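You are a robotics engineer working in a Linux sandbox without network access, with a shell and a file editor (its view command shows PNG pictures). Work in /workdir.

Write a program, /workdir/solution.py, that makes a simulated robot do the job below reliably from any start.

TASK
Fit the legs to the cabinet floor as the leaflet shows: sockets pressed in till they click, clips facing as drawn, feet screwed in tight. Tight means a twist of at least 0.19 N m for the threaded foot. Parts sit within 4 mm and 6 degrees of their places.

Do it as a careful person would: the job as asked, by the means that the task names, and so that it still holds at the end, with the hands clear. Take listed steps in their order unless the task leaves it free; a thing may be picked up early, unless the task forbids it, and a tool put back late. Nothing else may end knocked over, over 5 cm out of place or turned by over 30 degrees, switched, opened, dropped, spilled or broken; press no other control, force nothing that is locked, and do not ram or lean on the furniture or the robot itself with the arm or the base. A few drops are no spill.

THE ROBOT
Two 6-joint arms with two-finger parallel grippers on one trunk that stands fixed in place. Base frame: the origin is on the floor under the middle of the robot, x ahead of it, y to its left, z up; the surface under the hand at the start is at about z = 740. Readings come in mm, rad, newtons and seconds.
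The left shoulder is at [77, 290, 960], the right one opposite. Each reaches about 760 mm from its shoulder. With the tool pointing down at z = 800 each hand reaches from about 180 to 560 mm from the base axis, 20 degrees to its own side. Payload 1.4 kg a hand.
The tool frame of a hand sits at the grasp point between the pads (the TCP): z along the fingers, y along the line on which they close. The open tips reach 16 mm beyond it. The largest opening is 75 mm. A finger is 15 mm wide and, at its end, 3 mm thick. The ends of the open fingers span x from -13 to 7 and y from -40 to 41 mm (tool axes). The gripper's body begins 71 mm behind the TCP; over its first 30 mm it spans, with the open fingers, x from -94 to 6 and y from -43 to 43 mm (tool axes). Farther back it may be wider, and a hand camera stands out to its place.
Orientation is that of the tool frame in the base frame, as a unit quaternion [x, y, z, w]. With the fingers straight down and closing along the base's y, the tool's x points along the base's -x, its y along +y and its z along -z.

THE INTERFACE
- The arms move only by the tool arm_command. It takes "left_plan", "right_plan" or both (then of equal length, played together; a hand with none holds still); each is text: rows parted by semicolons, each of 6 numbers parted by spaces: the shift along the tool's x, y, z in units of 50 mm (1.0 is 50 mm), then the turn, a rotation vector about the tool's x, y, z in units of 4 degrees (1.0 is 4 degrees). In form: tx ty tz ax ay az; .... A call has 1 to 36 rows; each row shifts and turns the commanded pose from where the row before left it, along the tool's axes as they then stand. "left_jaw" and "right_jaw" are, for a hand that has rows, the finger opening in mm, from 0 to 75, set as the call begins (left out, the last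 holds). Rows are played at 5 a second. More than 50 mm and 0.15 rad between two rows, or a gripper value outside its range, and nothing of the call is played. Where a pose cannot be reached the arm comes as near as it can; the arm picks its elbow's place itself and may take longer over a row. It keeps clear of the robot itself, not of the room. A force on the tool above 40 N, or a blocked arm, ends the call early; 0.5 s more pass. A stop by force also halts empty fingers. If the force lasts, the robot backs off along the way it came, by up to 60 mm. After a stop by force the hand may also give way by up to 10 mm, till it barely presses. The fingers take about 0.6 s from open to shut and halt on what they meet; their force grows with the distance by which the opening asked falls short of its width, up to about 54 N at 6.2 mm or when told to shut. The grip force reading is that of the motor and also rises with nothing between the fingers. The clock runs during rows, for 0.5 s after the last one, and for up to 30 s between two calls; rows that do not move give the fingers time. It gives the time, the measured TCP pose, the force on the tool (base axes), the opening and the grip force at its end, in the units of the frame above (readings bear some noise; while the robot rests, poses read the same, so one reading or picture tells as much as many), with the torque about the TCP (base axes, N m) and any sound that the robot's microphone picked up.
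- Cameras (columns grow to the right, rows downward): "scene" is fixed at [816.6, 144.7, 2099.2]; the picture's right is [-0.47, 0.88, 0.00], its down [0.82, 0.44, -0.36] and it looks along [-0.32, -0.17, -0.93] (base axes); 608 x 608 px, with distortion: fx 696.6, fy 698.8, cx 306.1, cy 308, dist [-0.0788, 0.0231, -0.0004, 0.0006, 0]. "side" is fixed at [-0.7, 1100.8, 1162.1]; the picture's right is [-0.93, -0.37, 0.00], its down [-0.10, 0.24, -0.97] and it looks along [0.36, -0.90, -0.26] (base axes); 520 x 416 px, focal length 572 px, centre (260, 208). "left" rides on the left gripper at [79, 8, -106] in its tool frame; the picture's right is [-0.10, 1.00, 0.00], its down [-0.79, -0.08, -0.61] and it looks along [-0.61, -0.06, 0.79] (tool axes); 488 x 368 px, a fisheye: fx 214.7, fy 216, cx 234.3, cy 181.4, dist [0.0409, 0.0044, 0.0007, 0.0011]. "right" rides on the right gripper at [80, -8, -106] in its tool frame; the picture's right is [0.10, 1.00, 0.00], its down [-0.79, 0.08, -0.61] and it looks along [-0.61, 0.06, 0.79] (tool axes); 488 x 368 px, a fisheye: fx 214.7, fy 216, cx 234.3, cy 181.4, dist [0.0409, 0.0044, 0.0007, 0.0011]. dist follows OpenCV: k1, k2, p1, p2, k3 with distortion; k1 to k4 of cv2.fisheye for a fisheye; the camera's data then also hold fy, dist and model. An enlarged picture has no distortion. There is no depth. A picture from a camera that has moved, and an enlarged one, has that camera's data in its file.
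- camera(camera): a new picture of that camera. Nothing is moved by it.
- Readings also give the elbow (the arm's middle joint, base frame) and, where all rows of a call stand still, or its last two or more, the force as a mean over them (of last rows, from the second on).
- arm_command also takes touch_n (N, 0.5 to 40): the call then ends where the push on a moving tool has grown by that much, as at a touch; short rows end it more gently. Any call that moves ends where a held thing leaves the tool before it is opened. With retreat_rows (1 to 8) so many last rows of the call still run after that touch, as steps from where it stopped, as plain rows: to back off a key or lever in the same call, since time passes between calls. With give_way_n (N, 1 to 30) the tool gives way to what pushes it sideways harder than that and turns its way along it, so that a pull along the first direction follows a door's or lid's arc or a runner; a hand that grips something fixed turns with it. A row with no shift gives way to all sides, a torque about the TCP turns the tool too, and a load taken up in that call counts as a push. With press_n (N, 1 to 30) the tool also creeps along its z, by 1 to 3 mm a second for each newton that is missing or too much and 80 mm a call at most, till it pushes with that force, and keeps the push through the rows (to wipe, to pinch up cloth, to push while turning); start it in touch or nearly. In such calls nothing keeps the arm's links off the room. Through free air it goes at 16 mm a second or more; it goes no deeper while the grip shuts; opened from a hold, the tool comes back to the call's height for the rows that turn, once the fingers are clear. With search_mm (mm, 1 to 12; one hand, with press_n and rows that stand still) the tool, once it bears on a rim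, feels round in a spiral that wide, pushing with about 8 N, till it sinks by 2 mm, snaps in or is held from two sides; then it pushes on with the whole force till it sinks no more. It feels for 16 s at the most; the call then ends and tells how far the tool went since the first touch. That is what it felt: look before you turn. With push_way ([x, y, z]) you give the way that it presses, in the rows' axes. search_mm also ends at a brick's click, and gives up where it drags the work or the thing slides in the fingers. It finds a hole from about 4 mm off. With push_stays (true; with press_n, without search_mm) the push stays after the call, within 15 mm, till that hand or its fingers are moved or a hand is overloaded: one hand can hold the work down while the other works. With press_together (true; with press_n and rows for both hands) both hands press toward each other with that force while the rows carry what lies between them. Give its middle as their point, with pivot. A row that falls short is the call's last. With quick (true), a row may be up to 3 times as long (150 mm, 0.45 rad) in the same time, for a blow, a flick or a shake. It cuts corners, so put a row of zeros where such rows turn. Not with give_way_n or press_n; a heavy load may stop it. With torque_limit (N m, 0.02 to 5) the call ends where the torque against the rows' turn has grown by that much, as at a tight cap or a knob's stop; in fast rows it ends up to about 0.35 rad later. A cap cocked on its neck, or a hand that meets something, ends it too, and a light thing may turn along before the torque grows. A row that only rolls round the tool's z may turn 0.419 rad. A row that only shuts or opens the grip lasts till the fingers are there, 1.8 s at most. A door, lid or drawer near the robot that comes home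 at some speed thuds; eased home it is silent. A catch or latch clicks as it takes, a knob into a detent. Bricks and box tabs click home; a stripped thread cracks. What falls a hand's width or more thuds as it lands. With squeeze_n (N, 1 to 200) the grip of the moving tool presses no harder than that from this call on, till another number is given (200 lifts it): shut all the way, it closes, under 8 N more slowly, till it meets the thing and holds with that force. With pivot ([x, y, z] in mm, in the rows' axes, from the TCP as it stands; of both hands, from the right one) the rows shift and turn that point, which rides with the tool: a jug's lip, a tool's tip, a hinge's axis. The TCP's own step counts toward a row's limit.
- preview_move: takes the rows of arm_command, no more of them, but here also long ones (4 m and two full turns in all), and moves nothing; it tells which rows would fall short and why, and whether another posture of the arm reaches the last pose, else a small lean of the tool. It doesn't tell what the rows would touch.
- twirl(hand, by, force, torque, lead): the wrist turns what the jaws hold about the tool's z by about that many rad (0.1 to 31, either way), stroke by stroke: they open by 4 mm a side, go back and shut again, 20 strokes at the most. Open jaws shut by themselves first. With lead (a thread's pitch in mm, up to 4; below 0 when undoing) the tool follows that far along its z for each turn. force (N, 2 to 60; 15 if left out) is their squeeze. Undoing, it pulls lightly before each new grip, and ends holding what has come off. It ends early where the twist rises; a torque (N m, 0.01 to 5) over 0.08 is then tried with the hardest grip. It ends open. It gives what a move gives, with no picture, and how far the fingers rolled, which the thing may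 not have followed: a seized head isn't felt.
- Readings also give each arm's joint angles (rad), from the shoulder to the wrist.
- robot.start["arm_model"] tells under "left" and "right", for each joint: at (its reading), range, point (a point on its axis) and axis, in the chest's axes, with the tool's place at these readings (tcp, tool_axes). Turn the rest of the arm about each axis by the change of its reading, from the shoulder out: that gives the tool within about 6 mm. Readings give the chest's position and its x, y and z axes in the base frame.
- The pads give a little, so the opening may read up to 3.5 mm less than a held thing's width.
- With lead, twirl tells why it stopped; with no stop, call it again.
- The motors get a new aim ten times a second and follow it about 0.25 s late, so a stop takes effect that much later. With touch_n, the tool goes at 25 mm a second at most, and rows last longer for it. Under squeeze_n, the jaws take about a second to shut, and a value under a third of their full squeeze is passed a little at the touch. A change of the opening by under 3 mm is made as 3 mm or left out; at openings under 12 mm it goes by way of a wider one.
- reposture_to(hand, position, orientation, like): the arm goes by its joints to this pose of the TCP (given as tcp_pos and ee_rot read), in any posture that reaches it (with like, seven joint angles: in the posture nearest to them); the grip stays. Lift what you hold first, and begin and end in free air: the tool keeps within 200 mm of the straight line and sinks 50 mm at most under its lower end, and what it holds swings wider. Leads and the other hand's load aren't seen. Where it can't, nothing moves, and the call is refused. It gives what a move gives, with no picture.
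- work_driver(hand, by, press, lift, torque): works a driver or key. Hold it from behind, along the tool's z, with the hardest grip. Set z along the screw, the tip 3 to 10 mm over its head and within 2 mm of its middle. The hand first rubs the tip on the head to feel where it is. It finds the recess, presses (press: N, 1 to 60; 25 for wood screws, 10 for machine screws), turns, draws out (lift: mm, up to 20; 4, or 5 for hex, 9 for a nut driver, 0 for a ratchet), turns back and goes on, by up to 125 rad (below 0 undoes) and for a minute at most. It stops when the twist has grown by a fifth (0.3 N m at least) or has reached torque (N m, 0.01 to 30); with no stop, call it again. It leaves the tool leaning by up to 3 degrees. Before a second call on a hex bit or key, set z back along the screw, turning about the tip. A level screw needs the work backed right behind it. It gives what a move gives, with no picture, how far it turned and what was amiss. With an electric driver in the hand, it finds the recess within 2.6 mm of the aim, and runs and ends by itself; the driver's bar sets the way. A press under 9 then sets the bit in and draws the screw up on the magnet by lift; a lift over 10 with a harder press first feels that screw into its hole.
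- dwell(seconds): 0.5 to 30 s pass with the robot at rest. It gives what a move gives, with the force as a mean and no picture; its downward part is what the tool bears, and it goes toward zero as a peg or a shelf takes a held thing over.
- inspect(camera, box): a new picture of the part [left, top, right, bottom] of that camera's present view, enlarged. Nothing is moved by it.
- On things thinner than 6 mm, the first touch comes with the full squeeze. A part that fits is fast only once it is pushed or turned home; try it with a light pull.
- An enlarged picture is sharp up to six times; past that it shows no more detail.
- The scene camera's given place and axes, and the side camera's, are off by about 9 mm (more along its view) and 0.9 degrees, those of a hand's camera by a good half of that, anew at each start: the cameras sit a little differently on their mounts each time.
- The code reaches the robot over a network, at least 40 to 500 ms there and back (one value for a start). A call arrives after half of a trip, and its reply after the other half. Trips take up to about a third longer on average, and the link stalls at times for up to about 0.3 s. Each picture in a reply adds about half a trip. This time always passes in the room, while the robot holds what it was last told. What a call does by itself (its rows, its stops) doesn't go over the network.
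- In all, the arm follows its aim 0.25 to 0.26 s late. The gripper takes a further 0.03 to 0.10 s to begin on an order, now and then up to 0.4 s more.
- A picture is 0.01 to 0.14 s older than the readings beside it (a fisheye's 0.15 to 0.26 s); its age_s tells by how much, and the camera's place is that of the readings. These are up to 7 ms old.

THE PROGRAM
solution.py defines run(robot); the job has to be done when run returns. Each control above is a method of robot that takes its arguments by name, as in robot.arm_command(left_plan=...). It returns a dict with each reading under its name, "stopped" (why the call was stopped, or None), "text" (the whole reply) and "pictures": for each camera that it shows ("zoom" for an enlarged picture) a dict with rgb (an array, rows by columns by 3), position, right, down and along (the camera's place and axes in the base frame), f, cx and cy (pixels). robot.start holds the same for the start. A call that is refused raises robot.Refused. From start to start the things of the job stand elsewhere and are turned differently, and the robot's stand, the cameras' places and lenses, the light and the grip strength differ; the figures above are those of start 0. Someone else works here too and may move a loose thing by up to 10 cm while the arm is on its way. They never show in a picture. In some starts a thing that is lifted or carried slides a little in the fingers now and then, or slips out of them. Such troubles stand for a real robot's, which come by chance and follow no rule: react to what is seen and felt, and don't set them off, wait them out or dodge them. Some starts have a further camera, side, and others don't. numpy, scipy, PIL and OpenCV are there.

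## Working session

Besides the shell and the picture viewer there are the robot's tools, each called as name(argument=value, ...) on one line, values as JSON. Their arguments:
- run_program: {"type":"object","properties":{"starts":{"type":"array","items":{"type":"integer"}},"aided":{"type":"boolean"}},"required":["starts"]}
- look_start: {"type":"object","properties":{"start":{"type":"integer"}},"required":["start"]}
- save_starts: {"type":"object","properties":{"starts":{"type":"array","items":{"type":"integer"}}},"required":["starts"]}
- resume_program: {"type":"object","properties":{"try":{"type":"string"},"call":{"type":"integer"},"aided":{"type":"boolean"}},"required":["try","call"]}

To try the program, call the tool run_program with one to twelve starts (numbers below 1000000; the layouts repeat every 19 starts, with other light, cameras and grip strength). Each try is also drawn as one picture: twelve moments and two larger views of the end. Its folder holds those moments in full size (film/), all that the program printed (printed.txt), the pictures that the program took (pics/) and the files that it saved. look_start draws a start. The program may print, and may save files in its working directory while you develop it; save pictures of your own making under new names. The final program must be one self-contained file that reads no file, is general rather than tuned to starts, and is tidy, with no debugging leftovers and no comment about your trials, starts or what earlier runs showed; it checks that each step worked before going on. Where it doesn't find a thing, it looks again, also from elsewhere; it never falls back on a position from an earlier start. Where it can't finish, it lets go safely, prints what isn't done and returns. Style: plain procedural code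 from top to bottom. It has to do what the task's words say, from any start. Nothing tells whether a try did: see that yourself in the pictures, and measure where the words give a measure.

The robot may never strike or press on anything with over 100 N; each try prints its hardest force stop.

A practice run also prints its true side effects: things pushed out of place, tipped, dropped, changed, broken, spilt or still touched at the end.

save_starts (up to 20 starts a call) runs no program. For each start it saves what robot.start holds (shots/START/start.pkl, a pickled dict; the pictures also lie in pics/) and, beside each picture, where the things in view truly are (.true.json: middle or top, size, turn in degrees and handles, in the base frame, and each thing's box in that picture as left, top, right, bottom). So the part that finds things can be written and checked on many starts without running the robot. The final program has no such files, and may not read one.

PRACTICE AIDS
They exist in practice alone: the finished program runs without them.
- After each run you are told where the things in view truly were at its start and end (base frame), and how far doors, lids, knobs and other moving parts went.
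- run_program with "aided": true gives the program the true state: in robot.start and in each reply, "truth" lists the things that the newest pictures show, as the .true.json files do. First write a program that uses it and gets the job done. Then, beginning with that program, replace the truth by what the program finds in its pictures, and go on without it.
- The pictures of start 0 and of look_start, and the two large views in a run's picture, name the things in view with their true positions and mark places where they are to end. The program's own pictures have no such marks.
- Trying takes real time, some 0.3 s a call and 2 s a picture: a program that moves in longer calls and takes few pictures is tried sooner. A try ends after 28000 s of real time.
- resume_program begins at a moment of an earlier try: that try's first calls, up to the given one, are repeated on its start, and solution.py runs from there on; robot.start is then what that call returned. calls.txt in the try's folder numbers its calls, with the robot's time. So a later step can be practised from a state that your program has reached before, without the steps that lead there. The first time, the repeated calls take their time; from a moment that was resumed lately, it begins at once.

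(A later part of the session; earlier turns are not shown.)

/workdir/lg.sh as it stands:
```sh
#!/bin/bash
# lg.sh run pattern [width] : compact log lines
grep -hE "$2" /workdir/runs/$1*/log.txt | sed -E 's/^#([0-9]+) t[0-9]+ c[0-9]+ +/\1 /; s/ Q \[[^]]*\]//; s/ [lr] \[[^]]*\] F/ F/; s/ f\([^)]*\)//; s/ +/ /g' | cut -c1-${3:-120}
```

resume_program(try="038_start40", call=976, aided=true)

```text
start 40: the program ran to its end; ended at 2177 s after 239 calls; force stops 0; side effects: none; picture: runs/039_start40/film.png
truly, at the start (base frame, mm): leg tube middle [289.0, 279.0, 804.0], turned -124.0 degrees; leg tube middle [428.0, -417.0, 804.0], turned -90.0 degrees; leg tube middle [494.0, 107.0, 804.0], turned -90.0 degrees; leg tube middle [494.0, -417.0, 804.0], turned -90.0 degrees; kickboard clip middle [252.0, 206.0, 759.0], turned -96.0 degrees; kickboard clip middle [252.0, -515.0, 759.0], turned -92.0 degrees; kickboard clip middle [335.0, 205.0, 759.0], turned -88.0 degrees; kickboard clip middle [335.0, -516.0, 759.0], turned -84.0 degrees; leg socket middle [243.0, 133.0, 772.0], turned 88.0 degrees; threaded foot middle [413.0, 270.0, 774.0], turned -75.0 degrees; leg socket middle [265.0, -427.0, 772.0], turned -90.0 degrees; threaded foot middle [422.0, -500.0, 774.0], turned -90.0 degrees; leg socket middle [350.0, 117.0, 772.0], turned -90.0 degrees; threaded foot middle [452.0, 178.0, 774.0], turned 64.0 degrees; leg socket middle [350.0, -427.0, 772.0], turned -90.0 degrees; threaded foot middle [505.0, -500.0, 774.0], turned -90.0 degrees
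truly, at the end (base frame, mm): leg tube middle [471.0, 5.0, 826.0], turned 93.0 degrees; leg tube middle [470.0, -315.0, 826.0], turned -75.0 degrees; leg tube middle [300.0, -315.0, 826.0], turned 86.0 degrees; kickboard clip middle [308.0, 16.0, 807.0], turned 149.0 degrees; kickboard clip middle [292.0, 16.0, 822.0], turned -139.0 degrees; kickboard clip middle [471.0, 21.0, 807.0], turned -178.0 degrees; kickboard clip middle [284.0, -315.0, 807.0], turned -90.0 degrees; leg socket middle [471.0, 5.0, 779.0], turned -166.0 degrees; threaded foot middle [471.0, 5.0, 871.0], turned 111.0 degrees; leg socket middle [470.0, -315.0, 779.0], turned -43.0 degrees; threaded foot middle [470.0, -315.0, 883.0], turned -67.0 degrees; leg socket middle [301.0, 5.0, 779.0], turned -113.0 degrees; threaded foot middle [301.0, 6.0, 871.0], turned -163.0 degrees; leg socket middle [300.0, -315.0, 779.0], turned -6.0 degrees; threaded foot middle [300.0, -315.0, 871.0], turned 105.0 degrees; cabinet floor middle [386.0, -155.0, 761.0], turned -90.0 degrees
```

```bash
cd /workdir; ls; cat dev.json; wc -l src/*.py; ./lg.sh 039 "TURN|CLIP|placed|LEG (pl|op|se)|SETB|STOP" 220
```

```text
an1.py
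an10.py
an11.py
an12.py
an13.py
an14.py
an15.py
an16.py
an17.py
an18.py
an19.py
an2.py
an20.py
an21.py
an22.py
an23.py
an24.py
an25.py
an26.py
an27.py
an28.py
an29.py
an3.py
an30.py
an31.py
an32.py
an33.py
an4.py
an5.py
an6.py
an7.py
an8.py
an9.py
build.py
cal.pkl
cl.py
dev.json
dev.py
exp.py
exp_common.py
fl.py
kv.py
lg.sh
mont.py
old_locate.py
pics
runs
shots
so.py
solution.py
src
src_old_ctx2
src_old_ctx3
src_old_ctx4
src_old_ctx5
src_old_ctx6
src_old_ctx7
start0
sv.py
t1.py
t2.py
t3.py
t4.py
t5.py
t6.py
tight.py
tr.py
v
x1.py
x10.py
x11.py
x12.py
x2.py
x3.py
x4.py
x5.py
x6.py
x7.py
x8.py
x9.py
xcommon.py
{"until":99,"tmax":2600,"resume":"/workdir/runs/038_start40/ck780.pkl","start":40,"call":976}
   97 src/a_kin.py
   56 src/b_cam.py
   32 src/b_dev.py
  131 src/c_fit.py
   98 src/d_shapes.py
   49 src/e_locate.py
   83 src/f_arm.py
   88 src/g_move.py
   70 src/h_look.py
  170 src/i_find.py
  193 src/j_plan.py
   54 src/k_travel.py
   68 src/l_survey.py
  218 src/m_handle.py
   99 src/n_screw.py
  132 src/o_clips.py
   85 src/y_run.py
   43 src/z_dev.py
 1766 total
980 CLIP 980 (2.1 -0.7 1.3 | -0.4 2.4 0.8) 134 167 [ 5. -147. 165.]
980 TURN (-85.0, -160.0) right 4.7 3 way [ 0.06 0.43 -0.9 ] [3, -0.02]
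990 placed [-2.8 -0.7 0.3] F [2.41, 0.18, 2.95] w 4.1 
991 LEG placed c(-13 -1 z800 t2 y-90) t(0 0 z774 t0 y96)
993 LEG opened c(-15 -1 z797 t10 y-88) t(0 0 z774 t0 y96)
998 CLIP 998 (1.2 -0.8 1.1 | -1.1 6.6 2.1) 130 158 [ -7. -147. 165.]
999 LEG seen c(-15 -1 z797 t10 y-88) t(0 0 z774 t0 y96)
999 TURN (-85.0, -160.0) right 4.7 3 way [ 0.12 0.44 -0.89] [5, -0.02]
1008 placed [-2.1 -1.1 -0.3] F [3.7, 1.29, -1.38] w 4.1 
1009 LEG placed c(-16 0 z800 t0 y-90) t(0 0 z774 t0 y95)
1011 LEG opened c(-16 0 z799 t2 y-89) t(0 0 z774 t0 y95)
1016 CLIP 1016 (3.9 -1.1 1.1 | -0.9 -0.9 0.8) 138 180 [ 17. -147. 169.]
1017 LEG seen c(-16 0 z799 t2 y-89) t(0 0 z774 t0 y95)
1017 TURN (-85.0, -160.0) right 4.7 3 way [ 0. 0.51 -0.86] [8, -0.02]
1026 placed [-4.9 -1.6 -0.7] F [4.53, 0.66, -1.19] w 4.4 
1027 LEG placed c(-16 0 z800 t0 y-90) t(-1 1 z774 t0 y96)
1029 LEG opened c(-16 0 z799 t2 y-89) t(0 0 z774 t0 y96)
1034 CLIP 1034 (3.8 -1.2 1.2 | 0.1 -0.7 1.4) 140 183 [ 16. -146. 170.]
1035 LEG seen c(-16 0 z799 t2 y-89) t(0 0 z774 t0 y96)
1035 TURN (-85.0, -160.0) right 4.7 3 way [ 0.01 0.5 -0.87] [3, -0.02]
1044 placed [-3.2 -0.1 0.7] F [1.68, 0.66, 3.74] w 4.1 
1045 LEG placed c(-13 -2 z800 t0 y-89) t(0 -1 z774 t0 y89)
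1047 LEG opened c(-13 -2 z799 t3 y-88) t(0 -1 z774 t0 y89)
1052 CLIP 1052 (0.4 -0.7 1.7 | -0.3 1.6 1.6) 124 153 [ 9. -147. 166.]
1053 LEG seen c(-13 -2 z799 t3 y-88) t(0 -1 z774 t0 y89)
1053 TURN (-85.0, -160.0) right 4.7 3 way [ 0.04 0.65 -0.76] [5, -0.02]
1062 placed [-3.1 -0.2 0.2] F [2.49, 1.38, 3.05] w 4.1 
1063 LEG placed c(-15 -1 z800 t0 y-89) t(0 -1 z774 t0 y90)
1065 LEG opened c(-16 -1 z798 t6 y-88) t(0 0 z774 t0 y90)
1070 CLIP 1070 (3.1 -0.4 1.1 | -0.7 2.8 1.9) 137 171 [ 1. -149. 165.]
1071 LEG seen c(-16 -1 z798 t6 y-88) t(0 0 z774 t0 y90)
1071 TURN (-85.0, -160.0) right 4.7 3 way [ 0.06 0.43 -0.9 ] [8, -0.02]
1080 placed [-4.5 -1.5 -0.6] F [4.2, 0.64, -0.32] w 4.1 
1081 LEG placed c(-17 0 z799 t2 y-90) t(-1 0 z774 t1 y86)
1083 LEG opened c(-16 0 z799 t4 y-90) t(0 0 z774 t0 y86)
1088 CLIP 1088 (3.5 -0.4 1.5 | -0.2 0.8 0.0) 136 174 [ 14. -146. 169.]
1089 LEG seen c(-16 0 z799 t4 y-90) t(0 0 z774 t0 y86)
1095 CLIP 1095 (0.0 -0.7 0.8 | 1.3 9.9 2.5) 114 140 [ 3. 182. 134.]
1095 TURN (85.0, 160.0) left 44 3 way [-0.34 0. -0.94] [3, -0.02]
1104 placed [-0.4 -0. 1.1] F [0.66, -1.05, 2.29] w 43.0 
1105 LEG placed c(0 16 z800 t2 y-180) t(0 0 z774 t0 y94)
1107 LEG opened c(0 16 z799 t2 y-180) t(0 0 z774 t0 y94)
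1112 CLIP 1112 (3.5 2.3 1.6 | 2.2 1.9 0.6) 121 160 [ 11. 176. 133.]
1113 LEG seen c(0 16 z799 t2 y-180) t(0 0 z774 t0 y94)
1113 TURN (85.0, 160.0) left 44 3 way [-0.34 -0. -0.94] [5, -0.02]
1125 placed [-3.7 2. 1.2] F [0.64, -1.8, 2.25] w 43.5 
1126 LEG placed c(-1 14 z798 t6 y-175) t(1 0 z774 t0 y94)
1128 LEG opened c(0 15 z797 t9 y-177) t(1 0 z774 t0 y94)
1133 CLIP 1133 (1.1 0.4 0.4 | 1.4 9.0 3.5) 127 153 [ 8. 180. 134.]
1134 LEG seen c(0 15 z797 t9 y-177) t(1 0 z774 t0 y94)
1134 TURN (85.0, 160.0) left 44 3 way [-0.34 0. -0.94] [8, -0.02]
1146 placed [-4.3 0.9 2.6] F [5.39, -3.02, -1.86] w 43.0 
1147 LEG placed c(-1 17 z801 t1 y-178) t(-1 1 z774 t2 y93)
1149 LEG opened c(0 16 z798 t7 y-179) t(0 0 z774 t0 y93)
1154 CLIP 1154 (2.4 -0.2 0.2 | 1.1 5.3 1.4) 118 153 [ 7. 178. 134.]
1155 LEG seen c(0 16 z798 t7 y-179) t(0 0 z774 t0 y93)
1155 TURN (85.0, 160.0) left 44 3 way [-0.34 0. -0.94] [3, -0.02]
1167 placed [-1.1 -0.4 0.7] F [-0.43, -0.72, 1.96] w 43.0 
1168 LEG placed c(0 16 z800 t2 y-178) t(1 0 z774 t0 y94)
1170 LEG opened c(0 16 z799 t3 y-179) t(1 0 z774 t0 y94)
1175 CLIP 1175 (2.7 1.6 1.8 | 1.8 3.5 1.6) 120 153 [ 16. 179. 132.]
1176 LEG seen c(0 16 z799 t3 y-179) t(1 0 z774 t0 y94)
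1176 TURN (85.0, 160.0) left 44 3 way [-0.34 -0. -0.94] [5, -0.02]
1188 placed [-2. 0.6 0.8] F [-0.93, -0.64, 2.47] w 43.0 
1189 LEG placed c(0 16 z799 t3 y-178) t(0 0 z774 t0 y93)
1191 LEG opened c(0 16 z798 t5 y-178) t(0 0 z774 t0 y93)
1196 CLIP 1196 (2.7 1.8 1.9 | 1.4 4.1 1.7) 114 154 [ 12. 177. 134.]
1197 LEG seen c(0 16 z798 t5 y-178) t(0 0 z774 t0 y93)
1197 TURN (85.0, 160.0) left 44 3 way [-0.34 0. -0.94] [8, -0.02]
1206 placed [-4.8 0.4 4. ] F [5.54, -3.57, -1.37] w 43.0 
1207 LEG placed c(0 17 z801 t3 y-178) t(0 1 z774 t1 y93)
1209 LEG opened c(0 16 z798 t5 y-178) t(0 0 z774 t0 y93)
1214 CLIP 1214 (2.6 1.9 1.7 | 2.0 5.1 2.6) 121 155 [ 15. 177. 131.]
1215 LEG seen c(0 16 z798 t5 y-178) t(0 0 z774 t0 y93)
```

```bash
cd /workdir; cat exp.py
```

```text
run 025 (start 14): first 4 sockets OK with k_travel,l_survey,m_handle,n_screw,y_run,z_dev; dev.json {until,resume}; log in runs/*/log.txt
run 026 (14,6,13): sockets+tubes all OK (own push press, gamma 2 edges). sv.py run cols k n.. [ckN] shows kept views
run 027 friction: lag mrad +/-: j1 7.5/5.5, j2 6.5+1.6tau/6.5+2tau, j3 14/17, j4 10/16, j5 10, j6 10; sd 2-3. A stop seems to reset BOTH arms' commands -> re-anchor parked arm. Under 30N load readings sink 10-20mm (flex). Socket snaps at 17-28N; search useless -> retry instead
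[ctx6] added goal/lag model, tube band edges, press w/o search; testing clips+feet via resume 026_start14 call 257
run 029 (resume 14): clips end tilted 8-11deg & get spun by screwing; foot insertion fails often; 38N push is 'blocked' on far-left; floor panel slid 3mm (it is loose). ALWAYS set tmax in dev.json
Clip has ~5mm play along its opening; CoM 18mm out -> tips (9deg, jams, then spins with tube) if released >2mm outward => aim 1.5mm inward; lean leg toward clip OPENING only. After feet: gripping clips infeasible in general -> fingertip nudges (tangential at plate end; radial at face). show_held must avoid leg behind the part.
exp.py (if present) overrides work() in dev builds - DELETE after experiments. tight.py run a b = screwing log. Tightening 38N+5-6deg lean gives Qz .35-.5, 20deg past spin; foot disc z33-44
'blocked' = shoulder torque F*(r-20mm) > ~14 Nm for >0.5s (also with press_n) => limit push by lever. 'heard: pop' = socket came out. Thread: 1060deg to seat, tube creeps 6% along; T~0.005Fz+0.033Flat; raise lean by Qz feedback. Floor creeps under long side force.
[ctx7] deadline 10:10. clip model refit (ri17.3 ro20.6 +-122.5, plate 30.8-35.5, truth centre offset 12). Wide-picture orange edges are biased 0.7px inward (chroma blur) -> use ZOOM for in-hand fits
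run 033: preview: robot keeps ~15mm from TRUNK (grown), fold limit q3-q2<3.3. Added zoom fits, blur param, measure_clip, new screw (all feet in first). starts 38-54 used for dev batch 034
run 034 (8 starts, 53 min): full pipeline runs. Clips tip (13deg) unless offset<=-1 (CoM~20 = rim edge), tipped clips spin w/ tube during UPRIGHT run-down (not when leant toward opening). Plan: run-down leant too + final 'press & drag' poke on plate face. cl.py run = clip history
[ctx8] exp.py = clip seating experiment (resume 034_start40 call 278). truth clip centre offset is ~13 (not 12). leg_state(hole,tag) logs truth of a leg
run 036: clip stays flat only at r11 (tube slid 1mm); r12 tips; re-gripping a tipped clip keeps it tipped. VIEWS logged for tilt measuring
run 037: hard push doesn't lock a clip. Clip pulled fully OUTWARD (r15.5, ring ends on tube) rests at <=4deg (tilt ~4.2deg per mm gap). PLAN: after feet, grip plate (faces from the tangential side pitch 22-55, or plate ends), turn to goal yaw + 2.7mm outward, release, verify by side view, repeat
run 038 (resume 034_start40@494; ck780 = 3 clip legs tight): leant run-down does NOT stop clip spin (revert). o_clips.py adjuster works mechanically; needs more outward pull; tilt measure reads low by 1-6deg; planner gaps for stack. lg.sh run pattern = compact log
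def work(arms, parts, done=0):
    for hole in (HOLES[3], HOLES[0]):
        clip = next(p for p in parts if p["kind"] == "clip" and p["hole"] == hole)
        arm = arms[int(hole[1] < 0)]
        park(arms, parts, arm)
        measure_clip(arm, parts, clip)
        for pull in (3, 5, 8, 3, 5, 8):
            PULL[0] = pull
            turn_clip(arms, parts, clip)
            park(arms, parts, arm)
            measure_clip(arm, parts, clip)
            leg_state(hole, "seen")
```

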